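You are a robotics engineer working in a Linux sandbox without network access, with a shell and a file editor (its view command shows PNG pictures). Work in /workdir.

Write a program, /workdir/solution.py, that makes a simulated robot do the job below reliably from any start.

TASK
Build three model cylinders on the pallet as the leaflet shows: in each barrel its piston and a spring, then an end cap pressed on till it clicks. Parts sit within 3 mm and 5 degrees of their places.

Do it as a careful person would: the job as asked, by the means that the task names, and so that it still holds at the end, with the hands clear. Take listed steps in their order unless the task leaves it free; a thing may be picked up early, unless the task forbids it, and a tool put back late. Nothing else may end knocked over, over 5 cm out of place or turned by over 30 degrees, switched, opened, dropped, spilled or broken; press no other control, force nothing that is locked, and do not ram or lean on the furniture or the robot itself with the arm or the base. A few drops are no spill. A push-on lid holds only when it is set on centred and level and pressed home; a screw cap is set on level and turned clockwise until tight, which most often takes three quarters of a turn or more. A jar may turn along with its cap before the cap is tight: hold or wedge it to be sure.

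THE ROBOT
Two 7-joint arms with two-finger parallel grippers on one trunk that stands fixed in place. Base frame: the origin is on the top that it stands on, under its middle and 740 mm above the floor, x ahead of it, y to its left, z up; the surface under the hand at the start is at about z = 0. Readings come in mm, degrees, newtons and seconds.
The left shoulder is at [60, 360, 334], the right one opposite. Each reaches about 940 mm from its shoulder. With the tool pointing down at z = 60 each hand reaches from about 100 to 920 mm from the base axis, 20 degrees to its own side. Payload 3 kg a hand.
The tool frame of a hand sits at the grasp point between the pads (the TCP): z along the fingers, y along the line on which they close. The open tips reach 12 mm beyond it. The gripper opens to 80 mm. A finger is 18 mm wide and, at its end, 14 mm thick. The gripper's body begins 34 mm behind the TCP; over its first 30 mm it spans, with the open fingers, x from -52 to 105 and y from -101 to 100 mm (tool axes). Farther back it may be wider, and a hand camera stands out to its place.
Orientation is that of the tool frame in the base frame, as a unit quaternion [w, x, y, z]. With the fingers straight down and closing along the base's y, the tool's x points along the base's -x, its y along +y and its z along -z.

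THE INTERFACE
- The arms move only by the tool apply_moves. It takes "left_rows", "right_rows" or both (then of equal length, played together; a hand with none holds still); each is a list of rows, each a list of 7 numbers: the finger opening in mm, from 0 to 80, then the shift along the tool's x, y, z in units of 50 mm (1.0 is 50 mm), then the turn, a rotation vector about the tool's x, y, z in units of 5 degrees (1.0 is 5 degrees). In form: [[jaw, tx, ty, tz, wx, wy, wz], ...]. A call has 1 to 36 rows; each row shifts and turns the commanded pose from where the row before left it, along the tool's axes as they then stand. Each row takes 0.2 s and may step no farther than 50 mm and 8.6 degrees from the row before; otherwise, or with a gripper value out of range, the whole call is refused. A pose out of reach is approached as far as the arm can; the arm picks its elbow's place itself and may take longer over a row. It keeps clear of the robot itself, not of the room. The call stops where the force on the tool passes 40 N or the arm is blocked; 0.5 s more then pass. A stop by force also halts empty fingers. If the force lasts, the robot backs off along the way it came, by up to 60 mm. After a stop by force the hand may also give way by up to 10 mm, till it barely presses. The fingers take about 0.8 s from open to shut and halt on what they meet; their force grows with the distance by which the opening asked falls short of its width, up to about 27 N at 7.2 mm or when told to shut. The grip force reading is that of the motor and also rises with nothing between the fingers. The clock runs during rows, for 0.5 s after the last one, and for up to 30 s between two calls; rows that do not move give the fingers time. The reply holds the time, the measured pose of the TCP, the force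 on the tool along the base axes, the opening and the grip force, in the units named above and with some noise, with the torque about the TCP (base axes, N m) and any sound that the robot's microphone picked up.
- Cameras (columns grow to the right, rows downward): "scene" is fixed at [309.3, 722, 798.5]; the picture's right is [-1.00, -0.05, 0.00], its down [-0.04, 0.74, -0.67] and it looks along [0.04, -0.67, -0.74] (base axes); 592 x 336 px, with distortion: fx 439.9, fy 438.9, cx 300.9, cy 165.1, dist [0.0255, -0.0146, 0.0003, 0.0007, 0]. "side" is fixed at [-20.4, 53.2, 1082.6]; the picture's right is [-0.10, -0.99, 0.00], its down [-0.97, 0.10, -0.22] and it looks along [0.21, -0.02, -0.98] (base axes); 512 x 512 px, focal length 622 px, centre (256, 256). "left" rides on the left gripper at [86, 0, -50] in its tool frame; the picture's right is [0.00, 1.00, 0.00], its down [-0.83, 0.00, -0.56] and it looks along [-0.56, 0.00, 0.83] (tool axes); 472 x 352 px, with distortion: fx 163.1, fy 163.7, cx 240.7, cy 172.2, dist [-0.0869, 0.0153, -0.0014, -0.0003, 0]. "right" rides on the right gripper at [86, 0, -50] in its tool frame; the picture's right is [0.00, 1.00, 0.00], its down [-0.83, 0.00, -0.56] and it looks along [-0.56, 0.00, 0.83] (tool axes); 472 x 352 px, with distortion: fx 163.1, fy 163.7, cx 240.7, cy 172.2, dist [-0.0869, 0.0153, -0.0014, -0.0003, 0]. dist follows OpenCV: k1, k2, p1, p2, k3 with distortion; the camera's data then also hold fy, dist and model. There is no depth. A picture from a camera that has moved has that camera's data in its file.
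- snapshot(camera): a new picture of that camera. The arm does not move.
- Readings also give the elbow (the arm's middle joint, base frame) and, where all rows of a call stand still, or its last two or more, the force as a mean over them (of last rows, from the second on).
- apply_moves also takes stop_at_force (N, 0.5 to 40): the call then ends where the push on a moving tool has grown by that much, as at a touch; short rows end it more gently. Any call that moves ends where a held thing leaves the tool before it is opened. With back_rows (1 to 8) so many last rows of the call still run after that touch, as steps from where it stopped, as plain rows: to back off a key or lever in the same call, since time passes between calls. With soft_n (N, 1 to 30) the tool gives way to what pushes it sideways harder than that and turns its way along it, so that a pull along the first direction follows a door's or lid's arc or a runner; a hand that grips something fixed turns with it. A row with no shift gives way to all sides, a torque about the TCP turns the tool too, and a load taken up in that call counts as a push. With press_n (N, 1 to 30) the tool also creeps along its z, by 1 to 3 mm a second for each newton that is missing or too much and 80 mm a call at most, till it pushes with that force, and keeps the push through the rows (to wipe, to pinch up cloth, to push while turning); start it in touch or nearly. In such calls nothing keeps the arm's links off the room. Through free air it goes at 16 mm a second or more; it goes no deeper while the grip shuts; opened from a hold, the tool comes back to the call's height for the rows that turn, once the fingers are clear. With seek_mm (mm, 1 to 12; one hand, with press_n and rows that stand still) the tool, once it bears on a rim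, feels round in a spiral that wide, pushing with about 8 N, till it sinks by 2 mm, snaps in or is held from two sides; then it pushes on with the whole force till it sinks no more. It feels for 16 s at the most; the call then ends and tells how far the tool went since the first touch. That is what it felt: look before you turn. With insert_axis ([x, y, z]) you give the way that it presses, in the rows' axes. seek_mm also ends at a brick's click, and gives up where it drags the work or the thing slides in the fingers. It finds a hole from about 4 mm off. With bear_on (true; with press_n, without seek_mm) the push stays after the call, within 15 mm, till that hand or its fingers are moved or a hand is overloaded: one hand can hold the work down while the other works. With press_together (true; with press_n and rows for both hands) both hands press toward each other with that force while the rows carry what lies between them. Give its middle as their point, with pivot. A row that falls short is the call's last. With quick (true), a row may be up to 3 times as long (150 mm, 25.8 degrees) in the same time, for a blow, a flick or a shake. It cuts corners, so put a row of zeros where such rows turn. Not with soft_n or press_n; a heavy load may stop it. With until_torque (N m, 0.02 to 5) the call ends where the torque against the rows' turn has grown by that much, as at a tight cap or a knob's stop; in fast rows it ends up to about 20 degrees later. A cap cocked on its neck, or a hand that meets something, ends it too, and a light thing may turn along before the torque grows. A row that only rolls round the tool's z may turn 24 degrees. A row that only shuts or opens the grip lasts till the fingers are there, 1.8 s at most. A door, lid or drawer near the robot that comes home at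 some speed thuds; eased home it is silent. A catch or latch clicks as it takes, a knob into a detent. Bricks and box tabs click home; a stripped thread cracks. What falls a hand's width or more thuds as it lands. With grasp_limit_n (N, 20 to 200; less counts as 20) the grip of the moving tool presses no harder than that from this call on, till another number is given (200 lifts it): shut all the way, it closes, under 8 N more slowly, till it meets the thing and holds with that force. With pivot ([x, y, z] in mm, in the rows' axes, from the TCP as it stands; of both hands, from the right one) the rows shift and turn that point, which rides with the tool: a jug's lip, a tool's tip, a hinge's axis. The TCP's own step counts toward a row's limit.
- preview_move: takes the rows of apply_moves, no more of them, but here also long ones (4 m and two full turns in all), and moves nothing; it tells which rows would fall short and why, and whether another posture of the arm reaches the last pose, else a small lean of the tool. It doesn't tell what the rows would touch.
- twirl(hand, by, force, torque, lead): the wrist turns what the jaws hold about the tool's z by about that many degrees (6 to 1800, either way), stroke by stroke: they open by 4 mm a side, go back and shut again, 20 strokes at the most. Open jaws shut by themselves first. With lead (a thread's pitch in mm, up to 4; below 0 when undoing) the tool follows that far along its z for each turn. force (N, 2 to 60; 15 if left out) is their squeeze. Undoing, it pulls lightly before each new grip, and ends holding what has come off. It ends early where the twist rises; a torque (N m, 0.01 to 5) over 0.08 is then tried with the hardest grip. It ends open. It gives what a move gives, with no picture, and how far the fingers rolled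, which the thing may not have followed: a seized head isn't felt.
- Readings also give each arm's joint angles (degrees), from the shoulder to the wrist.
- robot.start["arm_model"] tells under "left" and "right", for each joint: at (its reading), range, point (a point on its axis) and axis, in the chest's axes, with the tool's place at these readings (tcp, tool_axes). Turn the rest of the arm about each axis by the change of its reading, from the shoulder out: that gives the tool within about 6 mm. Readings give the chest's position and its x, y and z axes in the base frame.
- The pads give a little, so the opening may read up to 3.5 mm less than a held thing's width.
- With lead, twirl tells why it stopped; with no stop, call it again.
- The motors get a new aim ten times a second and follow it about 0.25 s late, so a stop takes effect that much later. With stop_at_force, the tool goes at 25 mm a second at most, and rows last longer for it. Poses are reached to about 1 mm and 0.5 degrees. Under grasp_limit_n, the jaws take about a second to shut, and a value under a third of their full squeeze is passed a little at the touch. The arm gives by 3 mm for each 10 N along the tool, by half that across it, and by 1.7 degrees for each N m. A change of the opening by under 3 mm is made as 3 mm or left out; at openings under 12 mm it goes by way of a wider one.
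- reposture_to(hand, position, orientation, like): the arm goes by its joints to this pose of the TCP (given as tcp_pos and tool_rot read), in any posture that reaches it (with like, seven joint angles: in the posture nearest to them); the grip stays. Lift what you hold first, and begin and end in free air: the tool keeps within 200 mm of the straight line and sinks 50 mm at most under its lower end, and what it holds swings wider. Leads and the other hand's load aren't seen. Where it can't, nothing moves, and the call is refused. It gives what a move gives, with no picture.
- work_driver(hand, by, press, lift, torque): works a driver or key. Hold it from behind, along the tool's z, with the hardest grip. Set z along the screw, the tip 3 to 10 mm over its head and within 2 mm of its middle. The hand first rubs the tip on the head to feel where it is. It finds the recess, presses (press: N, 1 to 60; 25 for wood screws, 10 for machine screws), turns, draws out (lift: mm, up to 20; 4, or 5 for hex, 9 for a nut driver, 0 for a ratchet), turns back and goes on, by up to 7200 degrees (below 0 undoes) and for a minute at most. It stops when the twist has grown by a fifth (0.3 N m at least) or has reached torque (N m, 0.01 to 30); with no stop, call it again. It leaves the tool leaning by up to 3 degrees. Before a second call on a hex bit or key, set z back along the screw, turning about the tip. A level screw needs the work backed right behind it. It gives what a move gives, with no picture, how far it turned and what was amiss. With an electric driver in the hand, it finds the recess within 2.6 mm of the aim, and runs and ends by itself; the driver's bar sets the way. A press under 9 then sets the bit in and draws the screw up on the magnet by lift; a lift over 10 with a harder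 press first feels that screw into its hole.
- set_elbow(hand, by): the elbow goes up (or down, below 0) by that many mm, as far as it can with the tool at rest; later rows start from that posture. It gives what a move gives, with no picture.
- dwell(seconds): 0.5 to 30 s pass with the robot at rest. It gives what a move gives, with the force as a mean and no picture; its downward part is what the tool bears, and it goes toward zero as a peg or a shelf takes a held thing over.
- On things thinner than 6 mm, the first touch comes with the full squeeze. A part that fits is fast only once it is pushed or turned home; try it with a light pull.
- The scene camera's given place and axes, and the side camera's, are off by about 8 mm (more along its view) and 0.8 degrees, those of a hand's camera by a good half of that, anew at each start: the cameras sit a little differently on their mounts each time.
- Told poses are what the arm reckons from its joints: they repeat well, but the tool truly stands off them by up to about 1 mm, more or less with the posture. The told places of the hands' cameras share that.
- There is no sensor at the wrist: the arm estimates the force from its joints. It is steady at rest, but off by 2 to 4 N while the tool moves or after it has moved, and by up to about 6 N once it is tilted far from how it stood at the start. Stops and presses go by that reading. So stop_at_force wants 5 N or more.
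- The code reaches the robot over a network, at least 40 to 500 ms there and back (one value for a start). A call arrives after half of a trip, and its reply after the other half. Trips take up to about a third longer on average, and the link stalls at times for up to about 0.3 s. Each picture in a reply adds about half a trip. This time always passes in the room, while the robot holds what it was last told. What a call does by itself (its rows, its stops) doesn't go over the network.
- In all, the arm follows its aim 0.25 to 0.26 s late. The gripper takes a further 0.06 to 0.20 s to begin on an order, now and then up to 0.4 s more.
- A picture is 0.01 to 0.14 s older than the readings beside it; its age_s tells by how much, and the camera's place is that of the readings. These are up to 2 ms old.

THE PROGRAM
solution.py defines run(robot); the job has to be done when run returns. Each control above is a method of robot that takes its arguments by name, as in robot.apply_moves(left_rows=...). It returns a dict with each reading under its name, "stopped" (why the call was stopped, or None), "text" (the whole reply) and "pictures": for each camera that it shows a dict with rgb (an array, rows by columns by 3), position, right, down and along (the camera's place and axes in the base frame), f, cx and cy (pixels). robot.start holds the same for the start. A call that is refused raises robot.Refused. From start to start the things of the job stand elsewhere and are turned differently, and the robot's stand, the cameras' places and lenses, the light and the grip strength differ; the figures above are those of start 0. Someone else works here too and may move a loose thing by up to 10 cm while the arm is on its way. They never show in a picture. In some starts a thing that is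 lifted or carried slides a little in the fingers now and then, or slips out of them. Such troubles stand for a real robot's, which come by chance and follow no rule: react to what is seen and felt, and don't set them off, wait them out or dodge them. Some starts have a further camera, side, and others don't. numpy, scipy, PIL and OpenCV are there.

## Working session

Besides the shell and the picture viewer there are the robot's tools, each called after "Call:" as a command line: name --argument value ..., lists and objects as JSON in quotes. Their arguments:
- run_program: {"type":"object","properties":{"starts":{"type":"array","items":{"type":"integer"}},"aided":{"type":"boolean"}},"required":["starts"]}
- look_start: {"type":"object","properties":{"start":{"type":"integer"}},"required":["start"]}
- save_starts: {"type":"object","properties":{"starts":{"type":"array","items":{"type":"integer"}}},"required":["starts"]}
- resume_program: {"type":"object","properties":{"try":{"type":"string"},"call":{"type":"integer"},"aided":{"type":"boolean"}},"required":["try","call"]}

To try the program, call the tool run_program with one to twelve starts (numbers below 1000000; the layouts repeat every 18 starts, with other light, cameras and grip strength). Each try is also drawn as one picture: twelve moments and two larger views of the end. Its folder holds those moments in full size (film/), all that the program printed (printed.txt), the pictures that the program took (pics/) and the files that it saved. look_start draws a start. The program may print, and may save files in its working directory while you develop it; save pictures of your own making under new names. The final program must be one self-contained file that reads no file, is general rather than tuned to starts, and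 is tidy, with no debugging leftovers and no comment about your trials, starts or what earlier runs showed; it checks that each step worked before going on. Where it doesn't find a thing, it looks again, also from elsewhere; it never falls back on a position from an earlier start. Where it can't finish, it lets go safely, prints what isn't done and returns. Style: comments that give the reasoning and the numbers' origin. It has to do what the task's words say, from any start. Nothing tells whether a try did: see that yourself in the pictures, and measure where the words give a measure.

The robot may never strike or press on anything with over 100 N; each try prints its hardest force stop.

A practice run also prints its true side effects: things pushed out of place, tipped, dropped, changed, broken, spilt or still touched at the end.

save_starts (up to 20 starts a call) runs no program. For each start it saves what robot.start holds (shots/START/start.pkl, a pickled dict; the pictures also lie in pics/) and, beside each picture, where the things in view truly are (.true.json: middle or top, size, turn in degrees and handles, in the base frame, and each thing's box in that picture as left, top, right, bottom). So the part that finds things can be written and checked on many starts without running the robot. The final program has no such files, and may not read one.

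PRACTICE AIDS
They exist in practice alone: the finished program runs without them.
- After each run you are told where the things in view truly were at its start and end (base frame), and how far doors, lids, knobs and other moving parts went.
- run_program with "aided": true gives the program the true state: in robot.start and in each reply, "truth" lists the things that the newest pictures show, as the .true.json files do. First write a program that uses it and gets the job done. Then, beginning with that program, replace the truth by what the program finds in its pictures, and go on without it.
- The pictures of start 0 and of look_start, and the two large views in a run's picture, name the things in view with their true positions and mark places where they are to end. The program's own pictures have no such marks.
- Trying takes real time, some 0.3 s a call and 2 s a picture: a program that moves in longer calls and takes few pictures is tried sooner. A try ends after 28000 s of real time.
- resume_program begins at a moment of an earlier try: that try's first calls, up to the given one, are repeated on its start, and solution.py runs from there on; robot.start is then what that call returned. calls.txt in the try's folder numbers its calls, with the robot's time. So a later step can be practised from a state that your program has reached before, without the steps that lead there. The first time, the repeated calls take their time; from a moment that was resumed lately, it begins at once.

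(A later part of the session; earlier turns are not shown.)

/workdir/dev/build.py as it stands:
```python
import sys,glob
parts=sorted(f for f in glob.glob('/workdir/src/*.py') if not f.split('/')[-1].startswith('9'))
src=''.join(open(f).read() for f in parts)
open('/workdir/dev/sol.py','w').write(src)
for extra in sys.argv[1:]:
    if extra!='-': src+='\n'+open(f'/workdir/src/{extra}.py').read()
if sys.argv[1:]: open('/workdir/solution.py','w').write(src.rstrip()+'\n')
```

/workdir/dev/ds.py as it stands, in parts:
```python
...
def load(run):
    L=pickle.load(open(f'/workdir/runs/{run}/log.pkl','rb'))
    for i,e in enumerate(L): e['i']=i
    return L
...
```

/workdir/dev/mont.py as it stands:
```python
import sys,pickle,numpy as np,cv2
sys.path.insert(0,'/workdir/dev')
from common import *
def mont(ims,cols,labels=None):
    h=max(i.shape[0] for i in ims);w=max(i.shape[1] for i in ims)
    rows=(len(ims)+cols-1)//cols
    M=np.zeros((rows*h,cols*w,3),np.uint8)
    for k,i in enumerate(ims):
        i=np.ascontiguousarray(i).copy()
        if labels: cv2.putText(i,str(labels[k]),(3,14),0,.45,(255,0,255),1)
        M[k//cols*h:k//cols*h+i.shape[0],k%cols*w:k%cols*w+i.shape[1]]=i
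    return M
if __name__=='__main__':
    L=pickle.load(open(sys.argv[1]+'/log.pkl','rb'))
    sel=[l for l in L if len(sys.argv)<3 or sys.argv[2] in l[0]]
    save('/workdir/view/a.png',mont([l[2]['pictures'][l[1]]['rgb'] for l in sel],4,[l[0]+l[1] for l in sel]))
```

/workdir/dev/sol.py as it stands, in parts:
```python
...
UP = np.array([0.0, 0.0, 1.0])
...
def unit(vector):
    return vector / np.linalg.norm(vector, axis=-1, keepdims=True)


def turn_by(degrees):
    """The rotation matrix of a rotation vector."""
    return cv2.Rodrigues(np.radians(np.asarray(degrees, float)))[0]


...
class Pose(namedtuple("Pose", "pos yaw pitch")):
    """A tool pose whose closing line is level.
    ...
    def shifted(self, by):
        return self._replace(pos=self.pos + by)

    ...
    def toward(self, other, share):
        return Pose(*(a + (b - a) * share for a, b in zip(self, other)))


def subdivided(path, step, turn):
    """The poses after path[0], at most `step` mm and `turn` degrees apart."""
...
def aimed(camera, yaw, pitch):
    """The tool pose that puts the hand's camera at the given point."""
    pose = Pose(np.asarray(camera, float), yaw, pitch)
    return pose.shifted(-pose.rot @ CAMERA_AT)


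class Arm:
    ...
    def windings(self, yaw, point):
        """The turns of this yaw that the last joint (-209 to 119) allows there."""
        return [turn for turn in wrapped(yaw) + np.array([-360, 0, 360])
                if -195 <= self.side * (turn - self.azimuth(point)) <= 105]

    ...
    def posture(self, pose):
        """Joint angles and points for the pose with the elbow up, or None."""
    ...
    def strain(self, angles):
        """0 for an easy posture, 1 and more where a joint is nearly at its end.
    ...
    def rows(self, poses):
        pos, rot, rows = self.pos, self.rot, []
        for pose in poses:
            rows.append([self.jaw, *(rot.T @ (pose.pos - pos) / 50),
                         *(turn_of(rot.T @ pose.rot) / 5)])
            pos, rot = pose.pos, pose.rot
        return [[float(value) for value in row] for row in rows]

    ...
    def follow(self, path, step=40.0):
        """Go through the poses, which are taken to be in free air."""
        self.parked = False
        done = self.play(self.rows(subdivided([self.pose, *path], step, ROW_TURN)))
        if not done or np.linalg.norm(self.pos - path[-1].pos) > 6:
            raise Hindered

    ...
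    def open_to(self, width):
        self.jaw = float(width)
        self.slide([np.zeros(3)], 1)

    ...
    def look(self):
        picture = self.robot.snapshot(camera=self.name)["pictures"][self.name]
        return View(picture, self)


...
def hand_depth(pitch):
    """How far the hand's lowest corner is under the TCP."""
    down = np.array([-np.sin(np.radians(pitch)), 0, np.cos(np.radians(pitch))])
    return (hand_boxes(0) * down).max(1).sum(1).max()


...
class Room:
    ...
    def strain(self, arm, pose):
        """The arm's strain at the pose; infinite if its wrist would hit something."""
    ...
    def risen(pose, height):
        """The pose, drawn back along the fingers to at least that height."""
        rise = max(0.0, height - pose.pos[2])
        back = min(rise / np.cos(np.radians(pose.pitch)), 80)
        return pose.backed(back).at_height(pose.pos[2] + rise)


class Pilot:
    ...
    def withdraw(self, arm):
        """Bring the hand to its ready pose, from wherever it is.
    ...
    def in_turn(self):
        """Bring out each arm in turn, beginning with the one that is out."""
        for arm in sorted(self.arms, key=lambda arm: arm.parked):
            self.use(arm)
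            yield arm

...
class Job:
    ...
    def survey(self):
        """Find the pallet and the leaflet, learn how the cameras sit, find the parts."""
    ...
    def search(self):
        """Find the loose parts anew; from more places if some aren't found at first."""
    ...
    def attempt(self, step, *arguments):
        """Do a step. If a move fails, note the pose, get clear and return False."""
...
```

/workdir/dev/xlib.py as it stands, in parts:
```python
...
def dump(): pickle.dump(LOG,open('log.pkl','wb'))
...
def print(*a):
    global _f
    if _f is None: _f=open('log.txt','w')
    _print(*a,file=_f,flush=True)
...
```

View /workdir/view/a.png

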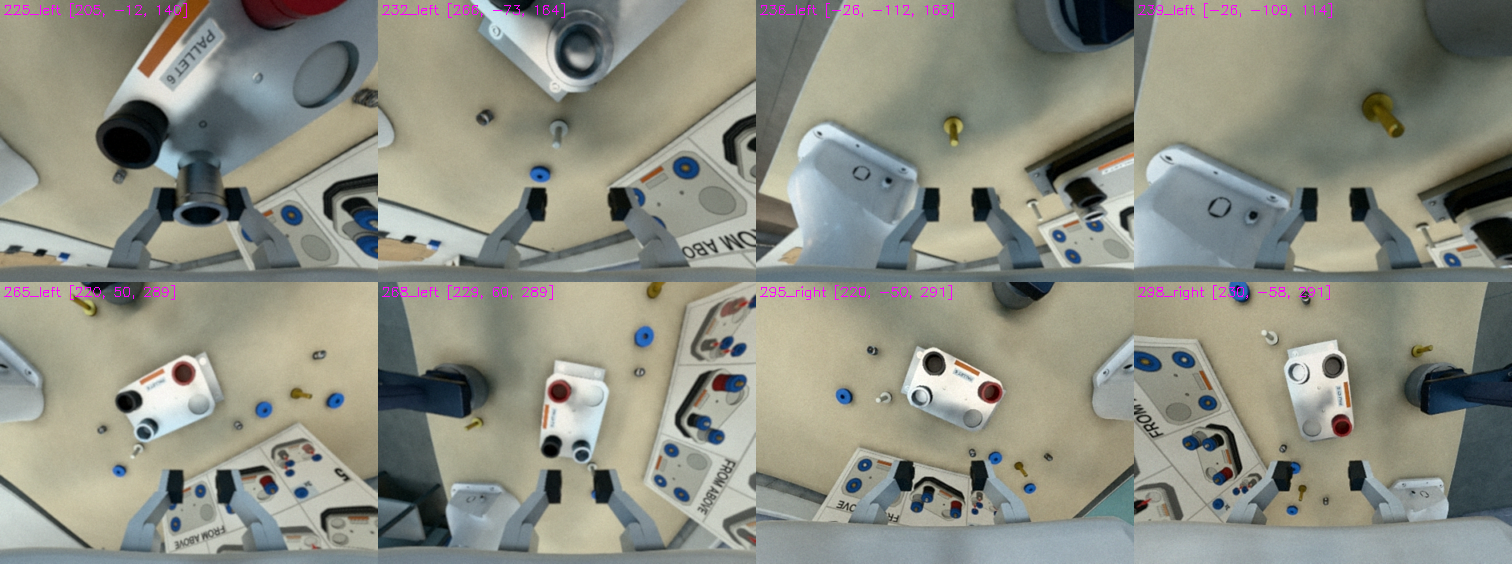

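```bash
cd /workdir && for f in src/93_exp.py src/94_drop.py src/95_slip.py dev/post.py dev/reach.py dev/t_hard.py dev/t_cover.py dev/common.py dev/ed.py; do echo "#### $f"; cat $f; done; ls runs | tr '\n' ' ' | fold -w 200
```

```text
#### src/93_exp.py
def run(robot):
    np.set_printoptions(suppress=True, precision=1)
    class A: pass
    def tr(tag):
        r = robot.snapshot(camera='scene')
        print(tag, [(t['name'][:3] + t['name'][-3:], t['centre']) for t in r['truth'] if 'cap' in t['name'] or 'barrel' in t['name']])
    st = robot.start
    rep = [st]
    def pos(): return np.array(rep[0]['right_tcp_pos'], float)
    def rot(): return Rotation.from_quat(np.roll(rep[0]['right_tool_rot'], -1)).as_matrix()
    def go(goal, jaw, step=30, **o):
        p, R = pos(), rot(); G = Pose(None, 0, 0).rot
        w = turn_of(R.T @ G); n = int(max(np.linalg.norm(goal - p) / step, np.linalg.norm(w) / 8)) + 1
        rows = []
        for i in range(n):
            rows.append([jaw, *(R.T @ (goal - p) / n / 50), *(w / n / 5)]); R = R @ turn_by(w / n)
        rep[0] = robot.apply_moves(right_rows=[[float(v) for v in r] for r in rows], **o)
        print('  ', rep[0]['right_tcp_pos'], rep[0]['right_force'], rep[0]['right_grip_width'], rep[0]['stopped'], [l for l in rep[0]['text'].split('\n') if l.startswith('heard')])
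    tr('begin')
    go(np.array([440., -360, 370]), 46); go(np.array([317., -100, 200]), 46)
    c = np.array([317., -72, 97])
    go(c + 40 * UP, 46); go(c, 46, 10); go(c, 0); go(c, 0)
    go(c + 4 * UP, 0, 2); tr('lift 4')
    go(c + 20 * UP, 0, 4); tr('lift 20')
    rep[0] = robot.apply_moves(right_rows=[[0, 0, 0, -0.4, 0, 0, 0], [0, 0, 0, 0.4, 0, 0, 0]] * 3); tr('shaken')
#### src/94_drop.py
def _drops(robot):
    job = Job(robot); job.survey(); room = job.room; pilot = job.pilot
    rng = np.random.default_rng(int(abs(robot.start['left_tcp_pos'][0]) * 10)); dropped = []
    def refresh():
        for t in robot.truth or []:
            if t['name'] in NAMES and not any(np.linalg.norm(p.middle - t['centre']) < 12 for p in room.loose):
                p = Part(NAMES[t['name']], np.zeros(3), UP.copy() if t['tilt'] < 20 or t['tilt'] > 160 else np.array([1., 0, 0])); p.foot = np.array(t['centre']) - p.axis * p.height / 2
                room.loose.append(p); dropped.append(p)
    def drop(part):
        flip = part.shape in (CAP, BARREL) and rng.random() < 0.7
        for style in ([Style((-29,))] if flip else []) + [STRAIGHT, LEANING]:
            for arm, _, pose in job.planner.grasps([part], sorted(job.arms, key=lambda a: a.parked), style)[:3]:
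                pilot.use(arm); arm.jaw = opening(part, pose)
                if not pilot.way(arm, pose.backed(70), pose, room.risen(pose, 150)): continue
                job.pick(arm, part, pose)
                if not arm.held: return
                spots = job.planner.free_spots(arm, [arm]); rng.shuffle(spots)
                for spot in spots[:30]:
                    goal = Pose(spot + UP * (100 if flip else 130), rng.uniform(-180, 180), rng.uniform(60, 80) if flip else rng.uniform(-20, 40))
                    if clearance(goal, 60, room.obstacles(), arm.held) > 10 and room.strain(arm, goal) < 0.5 and pilot.travel(arm, goal): break
                arm.held = None; arm.open_to(60); arm.follow([arm.pose.at_height(220)]); arm.follow([arm.pose._replace(pitch=15)]); arm.look(); refresh()
                return
    for part in sorted(room.loose, key=lambda p: -p.foot[1]):
        if part in room.loose: job.attempt(drop, part)
    room.loose = []; views = []
    for P in (SWEEP, SECOND_SWEEP):
        for arm in pilot.in_turn():
            for pose in sweep_poses(arm, P, 290):
                if pilot.travel(arm, pose): arm.look(); LOG[-1]['tag'] = 'sweep1' if P is SWEEP else 'sweep2'; refresh()
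    def close(arm, part):
        for pose in poses_round(arm, part.middle + 10 * UP)[:6]:
            if room.strain(arm, pose) < 1 and pilot.travel(arm, pose): arm.look(); LOG[-1].update(tag='round', part=(part.kind, part.middle))
        pilot.overhead(arm, part.middle, Pose(part.middle, arm.azimuth(part.middle) * 0.7, 0.), (75, 110, 150)); arm.look(); LOG[-1].update(tag='over', part=(part.kind, part.middle))
    for arm in pilot.in_turn():
        for part in list(room.loose):
            best = min(job.arms, key=lambda a: abs(a.radius(part.middle) - 480))
            if best is arm and part.middle[2] > 0: job.attempt(close, arm, part)
_run = _drops
#### src/95_slip.py
# ---- practice only: let go of the held part on the way, to try the recovery
_play = Arm.play; RNG = []; DROPS = [0]
def play(arm, rows, **options):
    if not RNG: RNG.append(np.random.default_rng(int(arm.robot.start['pictures']['scene']['rgb'].sum())))
    rng = RNG[0]
    if arm.held and not options and len(rows) > 2 and DROPS[0] < 4 and rng.random() < (0.2 if len(rows) > 6 else 0.05):
        DROPS[0] += 1
        k = int(rng.integers(1, len(rows))); held = arm.held
        jaw = held.shape.width + 12
        opened = [[jaw, *row[1:]] for row in rows[k:k + 2]]
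        arm.held = None
        _play(arm, rows[:k] + opened + [[jaw, 0, 0, 0, 0, 0, 0]] * 2)
        note('EVENT DROPPED', held.kind, arm.pos)
        raise Lost
    return _play(arm, rows, **options)
Arm.play = play
#### dev/post.py
from v0 import *
d=start(1)['pictures']['side'];d2=start(7)['pictures']['side'];d3=start(0)['pictures']['side'];d4=start(3)['pictures']['scene']
def plane(cam,o,a,b,ra,rb,k):
    u,w=np.meshgrid(np.arange(*ra,1/k),np.arange(rb[1],rb[0],-1/k))
    uv=proj(cam,np.array(o)+u[...,None]*np.array(a)+w[...,None]*np.array(b)).astype(np.float32)
    im=cv2.remap(cam['rgb'],uv[...,0],uv[...,1],cv2.INTER_CUBIC);im=(255*(im/255.)**.6).astype(np.uint8)
    for s in range(-500,500,20):
        for t in range(-500,500,20): cv2.circle(im,(int((s-ra[0])*k),int((rb[1]-t)*k)),2 if s%100==0 and t%100==0 else 1,(255,0,0),-1)
    return im
ims=[plane(start(s)['pictures']['side'],[0,0,0],[1,0,0],[0,0,1],(-100,140),(-20,300),2) for s in(7,11)]
ims.append(plane(d3,[0,0,85],[0,-1,0],[1,0,0],(-120,120),(-160,160),2))
ims.append(plane(start(8)['pictures']['side'],[0,360,0],[1,0,0],[0,0,1],(-80,160),(-20,300),2))
save('../view/a.png',np.hstack(ims))
#### dev/reach.py
import pickle,sys,collections
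L=pickle.load(open(sys.argv[1],'rb'))
T=collections.OrderedDict()
for p,tilt,yaw,t in L:
    c='.' if 'every row' in t else 'O' if 'other arm' in t else 'B' if 'body' in t else 'J' if 'joint' in t else '?'
    if 'another posture' in t: c=c.lower()
    T.setdefault(p,{}).setdefault(tilt,[]).append(c)
for p,d in T.items(): print(str(p).ljust(16),'  '.join(f'{k}:'+''.join(v[:len(v)//2-1])+'|'+''.join(v[len(v)//2-1:]) for k,v in d.items()))
#### dev/t_hard.py
from plan_test import *
f=open('/workdir/dev/hard.pkl','rb');H=[]
while True:
    try: H.append(pickle.load(f))
    except EOFError: break
for s,kind,foot,axis,loose,n in H[int(sys.argv[1])::2]:
    j=setup(s);room=j.room;room.loose=[Part(*x) for x in loose]+[Part(kind,foot,axis)];t=time.time()
    for k in range(n): room.sites[k%3].parts.append(room.sites[k%3].seated(room.pallet))
    j.planner.hemmed_in=lambda:[]
    k,g=next(((k,g[0]) for k,g in enumerate(j.planner.grasp_groups(room.sites[n%3])) if g),(None,None))
    print(s,kind,room.loose[-1].middle.round(),axis.round(1),k,g and (g.arm.name,g.pose.pos.round(),round(g.pose.yaw),g.pose.pitch),round(time.time()-t),flush=True)
#### dev/t_cover.py
"""which share of fallen / moved parts gets a grasp"""
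from plan_test import *
mode,seed,count=sys.argv[1],int(sys.argv[2]),int(sys.argv[3])
rng=np.random.default_rng(seed);J={s:setup(s) for s in range(18)};L0={s:list(J[s].room.loose) for s in J}
def pallet_gap(room,p):
    h=(p.hull()-room.pallet.origin);d=np.minimum(np.linalg.norm(np.maximum(np.abs(h[:,:2])-[55,80],0),axis=1)+100*(h[:,2]<14),np.linalg.norm(np.maximum(np.abs(h[:,:2])-[50,100],0),axis=1))
    return d.min()
def fits(room,p):
    h=p.hull()
    if pallet_gap(room,p)<0.5: return False
    if min(np.linalg.norm(h[:,:2]-c,axis=1).min()-r for c,r in(((60,360),72),((60,-360),72),((0,0),48)))<0: return False
    o=room.things();return (cdist(o[:,:3],h)-o[:,3:]).min()>1 and p.middle[0]>-30
res=[];t0=time.time()
while len(res)<count:
    s=int(rng.integers(18));j=J[s];room=j.room;room.loose=list(L0[s]);n=int(rng.integers(12))
    for site in room.sites: site.parts=[]
    for k in range(n+1):
        site=room.sites[k%3];c=[p for p in room.loose if p.kind==site.wanted];part=c[rng.integers(len(c))];room.loose.remove(part)
        if k<n: site.parts.append(site.seated(room.pallet))
    a=rng.uniform(0,2*np.pi);d=np.array([np.cos(a),np.sin(a),0])
    if mode=='move': spot=flat(part.foot)+d*rng.uniform(50,100);axis=UP
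    else:
        u=np.clip(rng.uniform(-.4,1.2),0,1);spot=flat(part.foot)*(1-u)+u*flat(site.seated(room.pallet).foot)
        axis=resting_axes(part.shape,[rng.uniform(0,360)])[1]
        if rng.random()>{BARREL:.5,PISTON:.85,SPRING:.15,CAP:.15}[part.shape]: axis=UP;spot+=d*rng.uniform(0,60)
        else: spot+=d*rng.uniform(20,200 if part.shape is not PISTON else 100)
    p=Part(part.kind,spot,axis).resting_at(spot)
    if not fits(room,p): continue
    room.loose=[q for q in room.loose if q.kind!=p.kind]+[p]
    if (cdist(room.obstacles(but=[p])[len(room.robot):][:,:2],[spot[:2]]).min()>110 and min(a.radius(spot) for a in j.arms)>260 and np.linalg.norm(spot)>220): res.append(-1);continue
    j.planner.hemmed_in=lambda:[]
    k=next((k for k,g in enumerate(j.planner.grasp_groups(site)) if g),None);res.append(k)
    if k is None:
        o=room.things(but=[p])
        print(s,n,p.kind,p.middle.round(),p.axis.round(1),'rel pallet',(p.middle-room.pallet.origin)[:2].round(),'gap',round(pallet_gap(room,p)),'thing',round((cdist(o[:,:3],p.hull())-o[:,3:]).min()),flush=True)
        pickle.dump((s,p.kind,p.foot,p.axis,[(q.kind,q.foot) for q in room.loose[:-1]],n),open('/workdir/dev/hard.pkl','ab'))
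print(mode,Counter(res),round(time.time()-t0))
#### dev/common.py
import json,pickle,numpy as np,cv2
def truth(s):
    out={}
    for c in ['scene','side','left','right']:
        try: d=json.load(open(f'/workdir/shots/{s}/pics/000_{c}.true.json'))
        except FileNotFoundError: continue
        for t in d['things']:
            k=(t['name'],tuple(t['centre']))
            out.setdefault(k,dict(t,cams=[]))['cams'].append(c)
    return list(out.values())
def start(s): return pickle.load(open(f'/workdir/shots/{s}/start.pkl','rb'))
def save(name,rgb): cv2.imwrite(name,np.ascontiguousarray(rgb[...,::-1]))
def up(im,k): return cv2.resize(im,None,fx=k,fy=k,interpolation=cv2.INTER_CUBIC)
def proj(cam,P):
    P=np.asarray(P,float)-np.asarray(cam['position'])
    x=P@np.asarray(cam['right']);y=P@np.asarray(cam['down']);z=P@np.asarray(cam['along'])
    x=x/z;y=y/z
    k1,k2,p1,p2,k3=cam.get('dist',[0]*5)
    r2=x*x+y*y;g=1+r2*(k1+r2*(k2+r2*k3))
    xd=x*g+2*p1*x*y+p2*(r2+2*x*x);yd=y*g+p1*(r2+2*y*y)+2*p2*x*y
    return np.stack([cam['f']*xd+cam['cx'],cam.get('fy',cam['f'])*yd+cam['cy']],-1)
#### dev/ed.py
def sub(f,a,b,n=1):
    import glob
    f=glob.glob(f'/workdir/src/{f}*')[0]
    s=open(f).read(); assert s.count(a)>=1,(f,a); open(f,'w').write(s.replace(a,b,n))
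002_start1 003_start0 004_start0 005_start0 005_start1 005_start13 005_start16 005_start2 005_start7 006_start0 007_start0 008_start0 009_start0 010_start0 011_start2 011_start4 012_start1 012_start10
 012_start11 012_start13 012_start2 012_start3 012_start4 012_start5 012_start6 012_start7 012_start8 012_start9 013_start2 014_start2 015_start2 016_start2 017_start18 017_start19 017_start24 018_sta
rt18 019_start20 019_start21 019_start22 019_start23 020_start25 020_start26 020_start27 020_start28 020_start29 020_start30 020_start31 020_start32 020_start33 020_start34 020_start35 020_start36 021
_start26 021_start27 021_start28 021_start30 021_start34 021_start35 021_start36 022_start37 022_start38 022_start39 022_start40 022_start41 022_start42 022_start53 023_start43 023_start44 023_start45
 023_start46 023_start47 023_start53 024_start48 024_start49 024_start50 024_start51 024_start52 024_start54 024_start55 025_start52 026_start56 026_start57 026_start58 026_start59 026_start60 026_sta
rt61 026_start71 027_start1002 027_start54321 027_start62 027_start63 027_start64 027_start65 028_start72 028_start73 028_start74 028_start75 028_start76 028_start77 028_start78 028_start79 028_start8
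0 
```

```bash
cd /workdir && cat runs/*/log.txt | grep -h ' preview ' | sed -E 's/^\[[0-9]+\] +preview //; s/[0-9]+/N/g' | cut -c1-130 | sort | uniq -c | sort -rn | head -12; grep -h -B1 'EVENT.*left the tool' runs/02[0-7]*/log.txt | grep apply | cut -c1-90; df -h /workdir | tail -1
```

```text
    335 left hand would fall short: row N (row N: the arm would meet the robot's body; short by N.N mm and N.N degrees; another posture of
    221 left hand would fall short: row N, N (row N: the arm would meet the robot's body; short by N.N mm and N.N degrees; another posture
    192 right hand would fall short: row N, N, N, N, N (row N: the arm would meet the other arm; short by N.N mm and N.N degrees; no clear
    177 right hand would fall short: row N (row N: the arm would meet the robot's body; short by N.N mm and N.N degrees; another posture o
     85 left hand would fall short: row N (row N: joint N, N at its end (N is at the shoulder); short by N.N mm and N.N degrees; another p
     81 left hand would fall short: row N, N, N, N, N (row N: the arm would meet the other arm; short by N.N mm and N.N degrees; no clear 
     65 left hand would fall short: row N, N (row N: joint N, N at its end (N is at the shoulder); short by N.N mm and N.N degrees; anothe
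     62 right hand would fall short: row N, N, N, N (row N: the arm would meet the other arm; short by N.N mm and N.N degrees; no clear po
     61 right hand would fall short: row N, N, N (row N: the arm would meet the robot's body; short by N.N mm and N.N degrees; no clear po
     49 right hand would fall short: row N, N, N (row N: the arm would meet the other arm; short by N.N mm and N.N degrees; no clear postu
     46 left hand would fall short: row N, N, N (row N: the arm would meet the robot's body; short by N.N mm and N.N degrees; another post
     37 right hand would fall short: row N, N, N (row N: the arm would meet the robot's body; short by N.N mm and N.N degrees; another pos
[267]    apply l 3 [306.6, -152.0, 111.7] F [0.6, -0.4, 0.1] w 0.0 q [33, 26, 30, 122, -22
[481]    apply r 17 [377.8, 125.9, 149.3] F [0.7, -1.2, -1.6] w 0.0 q [38, 21, 18, 120, -1
[687]    apply r 9 [308.5, 181.3, 149.6] F [-1.3, -2.5, -3.0] w 0.0 q [60, 22, 5, 117, -3,
[348]    apply l 3 [313.0, -190.3, 112.7] F [0.1, -0.4, -0.9] w 0.0 q [49, 28, 15, 114, -1
[407]    apply l 32 [383.8, -136.3, 151.1] F [-1.5, -3.0, -0.2] w 0.0 q [94, 22, -34, 131,
[139]    apply r 4 [343.6, 231.1, 138.3] F [0.1, -0.5, -1.2] w 0.0 q [56, 32, 8, 103, -6, 
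[230]    apply r 3 [405.8, 258.2, 95.7] F [-0.4, 0.3, -0.8] w 0.0 q [56, 44, 5, 87, -5, 47
[933]    apply r 13 [316.0, 31.3, 151.0] F [-0.3, -0.2, -0.5] w 0.0 q [33, 5, 23, 143, -4,
[1082]    apply r 3 [361.6, 330.1, 111.9] F [-0.3, -0.3, -1.3] w 0.0 q [53, 54, 19, 71, -1
[1211]    apply r 3 [441.1, 365.2, 81.4] F [-1.1, 0.0, -0.6] w 0.0 q [47, 63, 20, 66, -6, 
[1536]    apply l 4 [326.9, 71.4, 146.5] F [0.0, -0.6, 1.0] w 0.0 q [30, -5, 17, 157, 4, 2
[843]    apply r 13 [321.6, 243.9, 150.4] F [-1.3, -0.6, 0.9] w 0.0 q [76, 31, -11, 102, 8
[1849]    apply r 17 [371.0, 140.7, 150.7] F [-1.8, -1.1, -1.2] w 0.8 q [42, 22, 16, 118, 
[646]    apply l 13 [393.0, -138.3, 150.7] F [-0.1, -1.1, 0.1] w 0.0 q [88, 27, -34, 115, 
[180]    apply l 17 [178.7, 53.4, 150.6] F [0.8, -0.2, 0.5] w 0.0 q [40, -18, 34, 168, 22,
[384]    apply l 20 [396.2, 63.4, 150.0] F [0.6, 2.1, -0.7] w 0.0 q [11, 2, 29, 147, -3, 3
[601]    apply r 13 [187.7, 174.1, 150.7] F [0.6, -0.1, -0.8] w 0.0 q [82, 15, -5, 127, 2,
[350]    apply r 3 [237.7, 417.7, 85.9] F [-0.2, 0.0, 1.3] w 0.0 q [68, 67, 12, 48, 3, 62,
[622]    apply l 16 [388.4, -148.0, 149.9] F [1.7, 0.7, -1.7] w 0.0 q [39, 24, 18, 116, -1
[547]    apply r 3 [147.4, 196.3, 84.9] F [1.6, 1.0, 0.5] w 0.0 q [65, 25, 12, 132, -27, 8
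[540]    apply r 13 [283.4, 194.6, 149.8] F [-0.3, 0.1, 0.0] w 0.0 q [51, 23, 17, 116, -10
/dev/vda        252G  8.1G   74G  10% /
```

```bash
cd /workdir/dev && python3 post.py; grep -h ' preview ' ../runs/027*/log.txt | head -3; cat plan_test.py; ls ../shots | tr '\n' ' '
```

```text
[473]   preview left hand would fall short: row 2 (row 2: the arm would meet the robot's body; short by 41.0 mm and 0.0 degrees; another posture of the arm reaches th
[589]   preview left hand would fall short: row 9 (row 9: the arm would meet the robot's body; short by 12.0 mm and 0.0 degrees; another posture of the arm reaches th
[590]   preview left hand would fall short: row 9 (row 9: the arm would meet the robot's body; short by 12.0 mm and 0.0 degrees; another posture of the arm reaches th
import sys,time;sys.path.insert(0,'/workdir/dev')
from ds import *
from sol import *
import sol as S
PAL={1:(240,80),6:(240,-20),**{k:(290,-20) for k in(12,13,15,16)},**{k:(290,130) for k in(9,11,14,17)}}
def setup(s):
    class R: start=start(s)
    j=Job(R);T=truth(s)
    pal=Frame(np.array([*PAL.get(s,(290,30)),0.]),0.)
    l=[t for t in T if t['name']=='leaflet'][0];yaw=l.get('yaw',l.get('turn'))+90
    j.room.furnish(pal,Frame(flat(l['centre'])-turn_by(UP*yaw)@[97,0,0],yaw));j.room.loose=true_parts(S,T)
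    for a in j.arms: a.pallet=pal
    return j
if __name__=='__main__':
  for s in map(int,sys.argv[1:]):
    j=setup(s);t=time.time();out=[]
    if s==0:
        for a in j.arms:
            for nm,P,h in(('ov',OVERVIEW,360),('sw',SWEEP,290),('sw',SWEEP,240),('sw2',SECOND_SWEEP,290),('sw2',SECOND_SWEEP,240)):
                print(a.name,nm,h,[(round(j.room.strain(a,p),1),round(clearance(p,80,j.room.obstacles()))) for p in sweep_poses(a,P,h)])
    for layer in range(4):
        for site in j.room.sites:
            for k,gs in enumerate(j.planner.grasp_groups(site)):
                if gs: break
            if not gs: out.append('NONE '+site.wanted)
            else:
                g=gs[0];j.room.loose.remove(g.part)
                out.append(f"{''.join(b.name[0] for b in j.planner.builders(site))}:{g.arm.name[0]}{g.pose.yaw:.0f}"+(f'/{g.pose.pitch}' if g.pose.pitch else '')+(f'RELAY{g.part.foot[:2]}' if k>4 else ''))
            site.parts.append(site.seated(j.room.pallet))
    print(s,' '.join(out),round(time.time()-t,1))
0 1 10 11 12 13 14 15 16 17 2 3 4 5 6 7 8 9 
```

View /workdir/view/a.png

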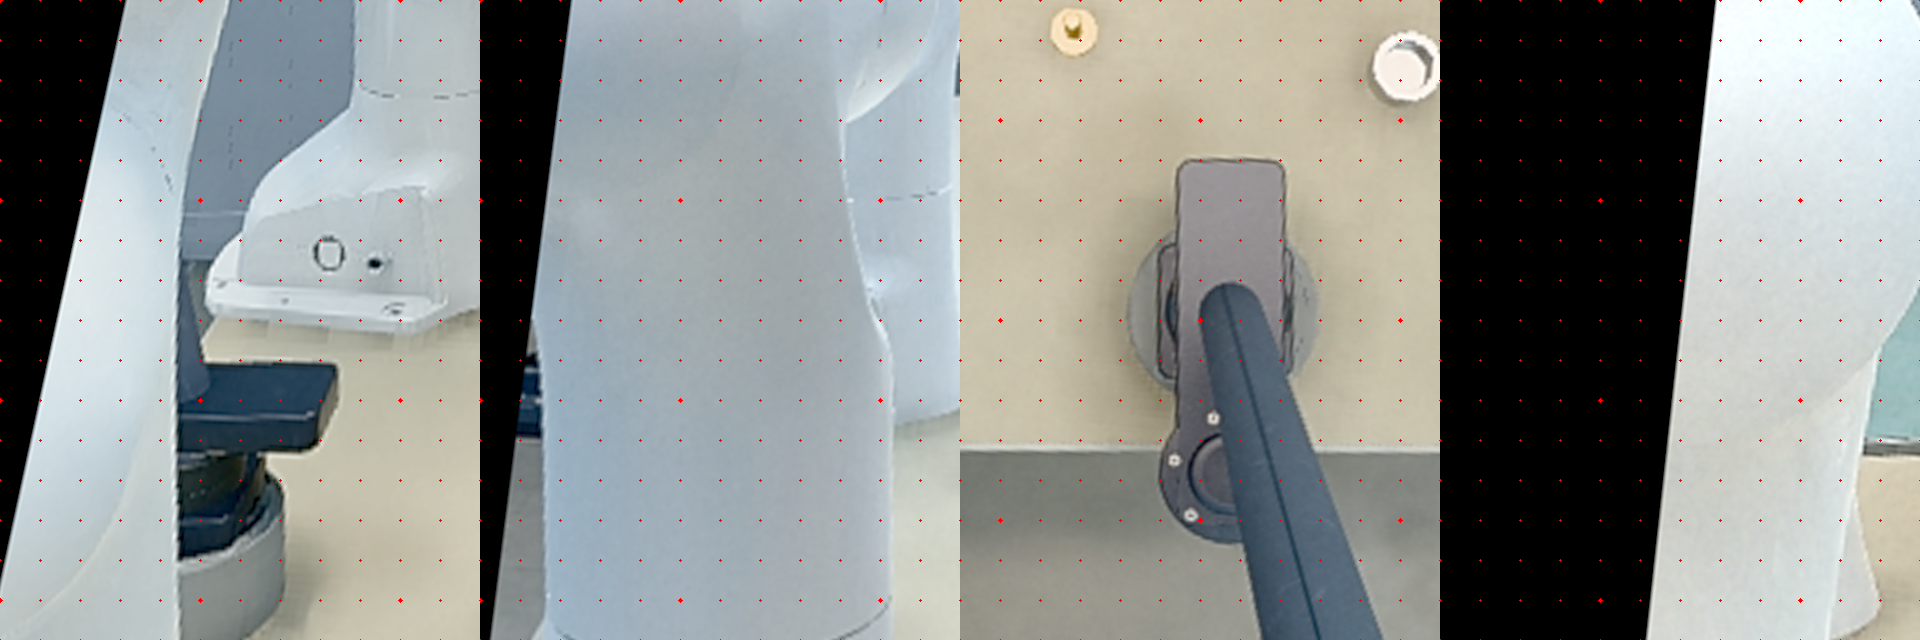

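```bash
cd /workdir && cat > src/93_exp.py <<'EOF'
import pickle, re
def run(robot):
    job = Job(robot); out = []
    for arm in job.arms: arm.follow([job.room.risen(arm.pose, 370)])
    for arm in job.pilot.in_turn():
        for phi in range(-120, 121, 20):
            if phi * arm.side > 65: continue
            d = turn_by(UP * phi)[:, 0]
            for pitch in (0, 22, 42, 53, 70, -22, -40):
                for off in (0, -45, 45, -90, 90):
                    for jaw, up in ((31, 2.5),) + (((0, 2.5), (60, 2.5), (31, 12), (31, 40)) if off == 0 and pitch in (42, 53) else ()):
                        z = hand_depth(pitch) + up
                        start = d * 170 + z * UP
                        for yaw in arm.windings(phi + off + (180 if pitch < 0 else 0), start):
                            a = Pose(start, yaw, pitch); b = a._replace(pos=z * UP + d * 20)
                            mid = a._replace(pos=d * 80 + z * UP)
                            if job.room.strain(arm, mid) > 1.2: continue
                            arm.jaw = jaw
                            hi = a._replace(pos=start + [100, 0, 200])
                            poses = subdivided([arm.pose, hi, a], 200, 45) + [b]
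                            t = robot.preview_move(**{arm.name + '_rows': arm.rows(poses)})['text']
                            out.append((arm.name, phi, pitch, off, yaw, jaw, z, len(poses), t))
    pickle.dump(out, open('probe.pkl', 'wb')); print(len(out))
EOF
python3 dev/build.py 93_exp
```

```text
(no output)
```

Call:
run_program --starts '[2]' --aided true

```text
start 2: the program ran to its end; ended at 231 s after 633 calls; force stops 0; side effects: none; picture: runs/029_start2/film.png
truly, at the start (base frame, mm): red cylinder barrel middle [423.0, 101.0, 16.0], turned 68.0 degrees; brass rod piston middle [365.0, 263.0, 22.0], turned 39.0 degrees; return spring middle [286.0, 177.0, 9.0], turned 81.0 degrees; black cylinder barrel middle [321.0, -223.0, 16.0], turned -10.0 degrees; nylon rod piston middle [143.0, -246.0, 22.0], turned -101.0 degrees; return spring middle [234.0, 295.0, 9.0], turned -6.0 degrees; silver cylinder barrel middle [254.0, -251.0, 16.0], turned 66.0 degrees; brass rod piston middle [381.0, -122.0, 22.0], turned -153.0 degrees; return spring middle [468.0, -186.0, 9.0], turned -54.0 degrees; cylinder end cap middle [140.0, 196.0, 6.0], turned 149.0 degrees; cylinder end cap middle [174.0, 377.0, 6.0], turned 77.0 degrees; cylinder end cap middle [271.0, -126.0, 6.0], turned -140.0 degrees; leaflet middle [602.0, 85.0, 133.0], turned -102.0 degrees
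truly, at the end (base frame, mm): red cylinder barrel middle [423.0, 101.0, 16.0], turned 68.0 degrees; brass rod piston middle [365.0, 263.0, 22.0], turned 39.0 degrees; return spring middle [286.0, 177.0, 9.0], turned 81.0 degrees; black cylinder barrel middle [321.0, -223.0, 16.0], turned -10.0 degrees; nylon rod piston middle [143.0, -246.0, 22.0], turned -101.0 degrees; return spring middle [234.0, 295.0, 9.0], turned -6.0 degrees; silver cylinder barrel middle [254.0, -251.0, 16.0], turned 66.0 degrees; brass rod piston middle [381.0, -122.0, 22.0], turned -153.0 degrees; return spring middle [468.0, -186.0, 9.0], turned -54.0 degrees; cylinder end cap middle [140.0, 196.0, 6.0], turned 149.0 degrees; cylinder end cap middle [174.0, 377.0, 6.0], turned 77.0 degrees; cylinder end cap middle [271.0, -126.0, 6.0], turned -140.0 degrees
624
```

```bash
cd /workdir && cat > dev/t_probe.py <<'EOF'
import pickle,re,sys,collections
L=pickle.load(open(sys.argv[1],'rb'))
print([t for *_,t in L if 'fall short' in t][5])
T=collections.OrderedDict()
for arm,phi,pitch,off,yaw,jaw,z,n,t in L:
    m=re.search(r'fall short: row ([\d, ]+) \(row (\d+): ([^;]*); short by ([\d.]+) mm and ([\d.]+)',t)
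    if not m: c='ok'
    elif int(m[2])!=n: c='-'
    else: c=f'{20+float(m[4]):.0f}'+('' if 'body' in m[3] else 'O' if 'other' in m[3] else 'J')
    T.setdefault((pitch,off,jaw,round(z)),{}).setdefault((arm,phi),[]).append(c)
cols=[('left',p) for p in range(-120,61,20)]+[('right',p) for p in range(-60,121,20)]
print(' '*18,*[f'{a[0]}{p}'.rjust(5) for a,p in cols])
for k in sorted(T): print(str(k).replace(' ','').ljust(18),*[(min(T[k][c],key=lambda s:(s=='-',len(s),s)) if c in T[k] else '').rjust(5) for c in cols])
EOF
python3 dev/t_probe.py runs/029_start2/probe.pkl
```

```text
left hand would fall short: row 4, 5, 6, 7 (row 4: the arm would meet the other arm; short by 65.0 mm and 12.0 degrees; no clear posture reaches the last pose from here)
                   l-120 l-100  l-80  l-60  l-40  l-20    l0   l20   l40   l60  r-60  r-40  r-20    r0   r20   r40   r60   r80  r100  r120
(-40,-90,31,28)                                                137   137   137                                       134     -     -     -
(-40,-45,31,28)                               92    92    92    92    92    92                            90    89    88     -     -     -
(-40,0,31,28)          -     -     -     -    48    48    48    50                            50    48    47    45     -     -     -     -
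(-40,45,31,28)         -     -     -    92    92    92                            90    89    88    88    88    88                        
(-40,90,31,28)         -     -     -   136                                       136   135   135                                          
(-22,-90,31,17)                                                145   145     -                           143         141     -     -     -
(-22,-45,31,17)                              101    89    84    86    89     -                            83    81    81     -     -     -
(-22,0,31,17)          -     -     -    65    66    75    66    66                            65    63    62    67    67     -     -     -
(-22,45,31,17)         -     -     -    84    84    84                             -    81    87    89    95    82                        
(-22,90,31,17)         -     -     -   144         144                           145   144   142                                          
(0,-90,31,14)          -     -     -   146   145   145   145   146   170     -     -     -   145                             -     -     -
(0,-45,31,14)          -     -     -    95    95    95    95    96   170     -     -                      95    94    93     -     -     -
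(0,0,31,14)            -     -     -   159   142   143   143   144                           143   141   140   140   140   170     -     -
(0,45,31,14)           -     -     -    95    96    96                       -     -   161    92    92    92    93    94   168     -     -
(0,90,31,14)           -     -     -                           146     -     -     -   170   145   144   143   143   146     -     -     -
(22,-90,31,17)         -     -     -     -   144   144   144   145   145   146     -                                         -     -     -
(22,-45,31,17)         -     -     -     -    95    84    84    84    86     -                            87    83    89     -     -     -
(22,0,31,17)           -     -     -   101   102   100    94   100                            99    93    97   100    99     -     -     -
(22,45,31,17)          -     -     -    93    90    84                             -    82    81    79    79    92     -     -     -     -
(22,90,31,17)          -     -     -                                         -   144   144   142   141   141   141     -     -     -     -
(42,-90,31,17)         -     -     -     -     -   145   145   145   145   146     -                                         -     -     -
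(42,-45,31,17)         -     -     -     -    79    80    80    80    80    80                            79    77    76     -     -     -
(42,0,0,17)            -     -     -     -    55    54    54    55                            53    52    52    53     -     -     -     -
(42,0,31,17)           -     -     -     -    55    54    54    55                            53    52    52    53     -     -     -     -
(42,0,31,27)           -     -     -     -    53    52    52    53                            52    51    51    50     -     -     -     -
(42,0,31,55)           -     -     -     -    48    47    47    47                            48    47    46    46     -     -     -     -
(42,0,60,17)           -     -     -     -    55    54    54    55                            53    52    52    53     -     -     -     -
(42,45,31,17)          -     -     -    80    80    81                            79    76    76    76    76    76     -     -     -     -
(42,90,31,17)          -     -     -                                         -   145   144   142   143   143     -     -     -     -     -
(53,-90,31,17)         -     -     -     -     -     -   145   145   145   145     -                                         -     -     -
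(53,-45,31,17)         -     -     -     -     -    76    76    77    77    77                            76    75    74     -     -     -
(53,0,0,17)            -     -     -     -    36    38    38    38                            38    36    35    34     -     -     -     -
(53,0,31,17)           -     -     -     -    36    38    38    38                            38    36    35    34     -     -     -     -
(53,0,31,26)           -     -     -     -    49    49    49    50                            50    49    48    46     -     -     -     -
(53,0,31,54)           -     -     -     -    47    47    47    47                            48    47    45    43     -     -     -     -
(53,0,60,17)           -     -     -     -    36    38    38    38                            38    36    35    34     -     -     -     -
(53,45,31,17)          -     -     -    77    77    77                            75    74    73    73    73     -     -     -     -     -
(53,90,31,17)          -     -     -                                         -   144   142   142   141     -     -     -     -     -     -
(70,-90,31,36)         -     -     -     -     -     -   135   136   136   136     -                                         -     -     -
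(70,-45,31,36)         -     -     -     -     -    95    95    95    96    96                            94    93    93     -     -     -
(70,0,31,36)           -     -     -     -    52    52    52    53                            53    52    50    48     -     -     -     -
(70,45,31,36)          -     -     -    95    95    95                            94    94    93    92    92     -     -     -     -     -
(70,90,31,36)          -     -     -                                         -   135   134   132   134     -     -     -     -     -     -
```

```bash
cd /workdir && cat > src/93_exp.py <<'EOF'
import re
def _probe(robot):
    job = Job(robot); out = []; rng = np.random.default_rng(1)
    job.survey()
    for arm in job.pilot.in_turn():
        for phi in (-70, -45, -20, 0, 20, 45, 70):
            for r, h, pitch in ((200, 170, 40), (150, 200, 25), (230, 140, 53)):
                pose = aimed(turn_by(UP * phi) @ [r, 0, h], phi, pitch)
                if job.room.strain(arm, pose) < 0.8 and job.attempt(job.pilot.reach, arm, pose): arm.look(); LOG[-1]['tag'] = 'post'
        job.pilot.withdraw(arm)
        for jaw in (24, 31, 50):
            arm.open_to(jaw)
            for centre, count in ((np.zeros(3), 170), (np.array([60, -360. * arm.side, 0]), 70), (np.array([60, 360. * arm.side, 0]), 30)):
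                n = tries = 0
                while n < count and tries < 3000:
                    tries += 1
                    phi = rng.uniform(-110, 110); d = turn_by(UP * phi)[:, 0]
                    pitch = rng.choice([rng.uniform(-42, 71), rng.uniform(30, 60)]); off = rng.choice([rng.uniform(-180, 180), rng.uniform(-50, 50)])
                    z = hand_depth(pitch) + 2.5 + rng.choice([0, rng.uniform(0, 30), rng.uniform(0, 120)])
                    far = 190 if centre[1] == 0 else 240
                    start = centre + d * far + z * UP
                    for yaw in arm.windings(phi + off + (180 if pitch < 0 else 0), start):
                        a = Pose(start, yaw, pitch); b = a._replace(pos=centre + z * UP)
                        mid = a.toward(b, 0.55)
                        pa, pm = arm.posture(a), arm.posture(mid)
                        if not pa or not pm or arm.strain(pa[0]) > 1 or arm.strain(pm[0]) > 1: continue
                        hi = a._replace(pos=start + [150, 0, 200])
                        poses = subdivided([arm.pose, hi, a], 200, 45) + [b]
                        t = robot._r.preview_move(**{arm.name + '_rows': arm.rows(poses)})['text']
                        out.append((arm.name, jaw, centre, tuple(a), tuple(b), len(poses), t)); n += 1
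    pickle.dump(out, open('probe.pkl', 'wb')); print(len(out))
_run = _probe
EOF
python3 dev/build.py 90_log 93_exp
```

```text
(no output)
```

Call:
run_program --starts '[8]' --aided true

```text
start 8: the program ran to its end; ended at 762 s after 1849 calls; force stops 0; side effects: none; picture: runs/030_start8/film.png
truly, at the start (base frame, mm): red cylinder barrel middle [346.0, 238.0, 16.0], turned 64.0 degrees; brass rod piston middle [231.0, 182.0, 22.0], turned -11.0 degrees; return spring middle [283.0, 290.0, 9.0], turned 75.0 degrees; black cylinder barrel middle [169.0, -110.0, 16.0], turned 80.0 degrees; nylon rod piston middle [400.0, -63.0, 22.0], turned 19.0 degrees; return spring middle [419.0, 319.0, 9.0], turned -178.0 degrees; silver cylinder barrel middle [284.0, -323.0, 16.0], turned -93.0 degrees; brass rod piston middle [299.0, -239.0, 22.0], turned -139.0 degrees; return spring middle [294.0, -152.0, 9.0], turned -34.0 degrees; cylinder end cap middle [223.0, 270.0, 6.0], turned -73.0 degrees; cylinder end cap middle [307.0, 428.0, 6.0], turned -150.0 degrees; cylinder end cap middle [358.0, -346.0, 6.0], turned -132.0 degrees; leaflet middle [593.0, -20.0, 133.0], turned -105.0 degrees; build pallet middle [290.0, 30.0, 30.0], turned -90.0 degrees
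truly, at the end (base frame, mm): red cylinder barrel middle [346.0, 238.0, 16.0], turned 64.0 degrees; brass rod piston middle [231.0, 182.0, 22.0], turned -11.0 degrees; return spring middle [283.0, 290.0, 9.0], turned 75.0 degrees; black cylinder barrel middle [169.0, -110.0, 16.0], turned 80.0 degrees; nylon rod piston middle [400.0, -63.0, 22.0], turned 19.0 degrees; return spring middle [419.0, 319.0, 9.0], turned -178.0 degrees; silver cylinder barrel middle [284.0, -323.0, 16.0], turned -93.0 degrees; brass rod piston middle [299.0, -239.0, 22.0], turned -139.0 degrees; return spring middle [294.0, -152.0, 9.0], turned -34.0 degrees; cylinder end cap middle [223.0, 270.0, 6.0], turned -73.0 degrees; cylinder end cap middle [307.0, 428.0, 6.0], turned -150.0 degrees; cylinder end cap middle [358.0, -346.0, 6.0], turned -132.0 degrees
1620
```

```bash
cd /workdir && cat > dev/t_probe2.py <<'EOF'
from ds import *
import sol as S,re
def data(run='030_start8'):
    out=[]
    for arm,jaw,c,a,b,n,t in pickle.load(open(f'/workdir/runs/{run}/probe.pkl','rb')):
        m=re.search(r'fall short: row ([\d, ]+) \(row (\d+): ([^;]*); short by ([\d.]+) mm and ([\d.]+)',t)
        if not m or int(m[2])!=n: continue
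        a,b=S.Pose(*a),S.Pose(*b);p=b.shifted(S.unit(a.pos-b.pos)*float(m[4]))
        out.append((arm,jaw,c,p,m[3],float(m[5]),a))
    return out
if __name__=='__main__':
    D=data();from collections import Counter
    print(Counter((d[0],d[2][1],d[4][:36]) for d in D));print(np.percentile([d[5] for d in D],[50,90,99]))
EOF
cd dev && python3 t_probe2.py; python3 ds.py 030_start8 post 4 0.8
```

```text
Counter({('left', np.float64(0.0), "the arm would meet the robot's body"): 302, ('right', np.float64(0.0), "the arm would meet the robot's body"): 273, ('left', np.float64(-360.0), "the arm would meet the robot's body"): 105, ('right', np.float64(360.0), "the arm would meet the robot's body"): 90, ('left', np.float64(360.0), "the arm would meet the robot's body"): 80, ('right', np.float64(-360.0), "the arm would meet the robot's body"): 77, ('right', np.float64(360.0), 'the arm would meet the other arm'): 32, ('left', np.float64(-360.0), 'the arm would meet the other arm'): 13, ('right', np.float64(0.0), 'the arm would meet the other arm'): 1, ('right', np.float64(360.0), 'joint 1, 2 at its end (1 is at the s'): 1})
[0. 0. 0.]
```

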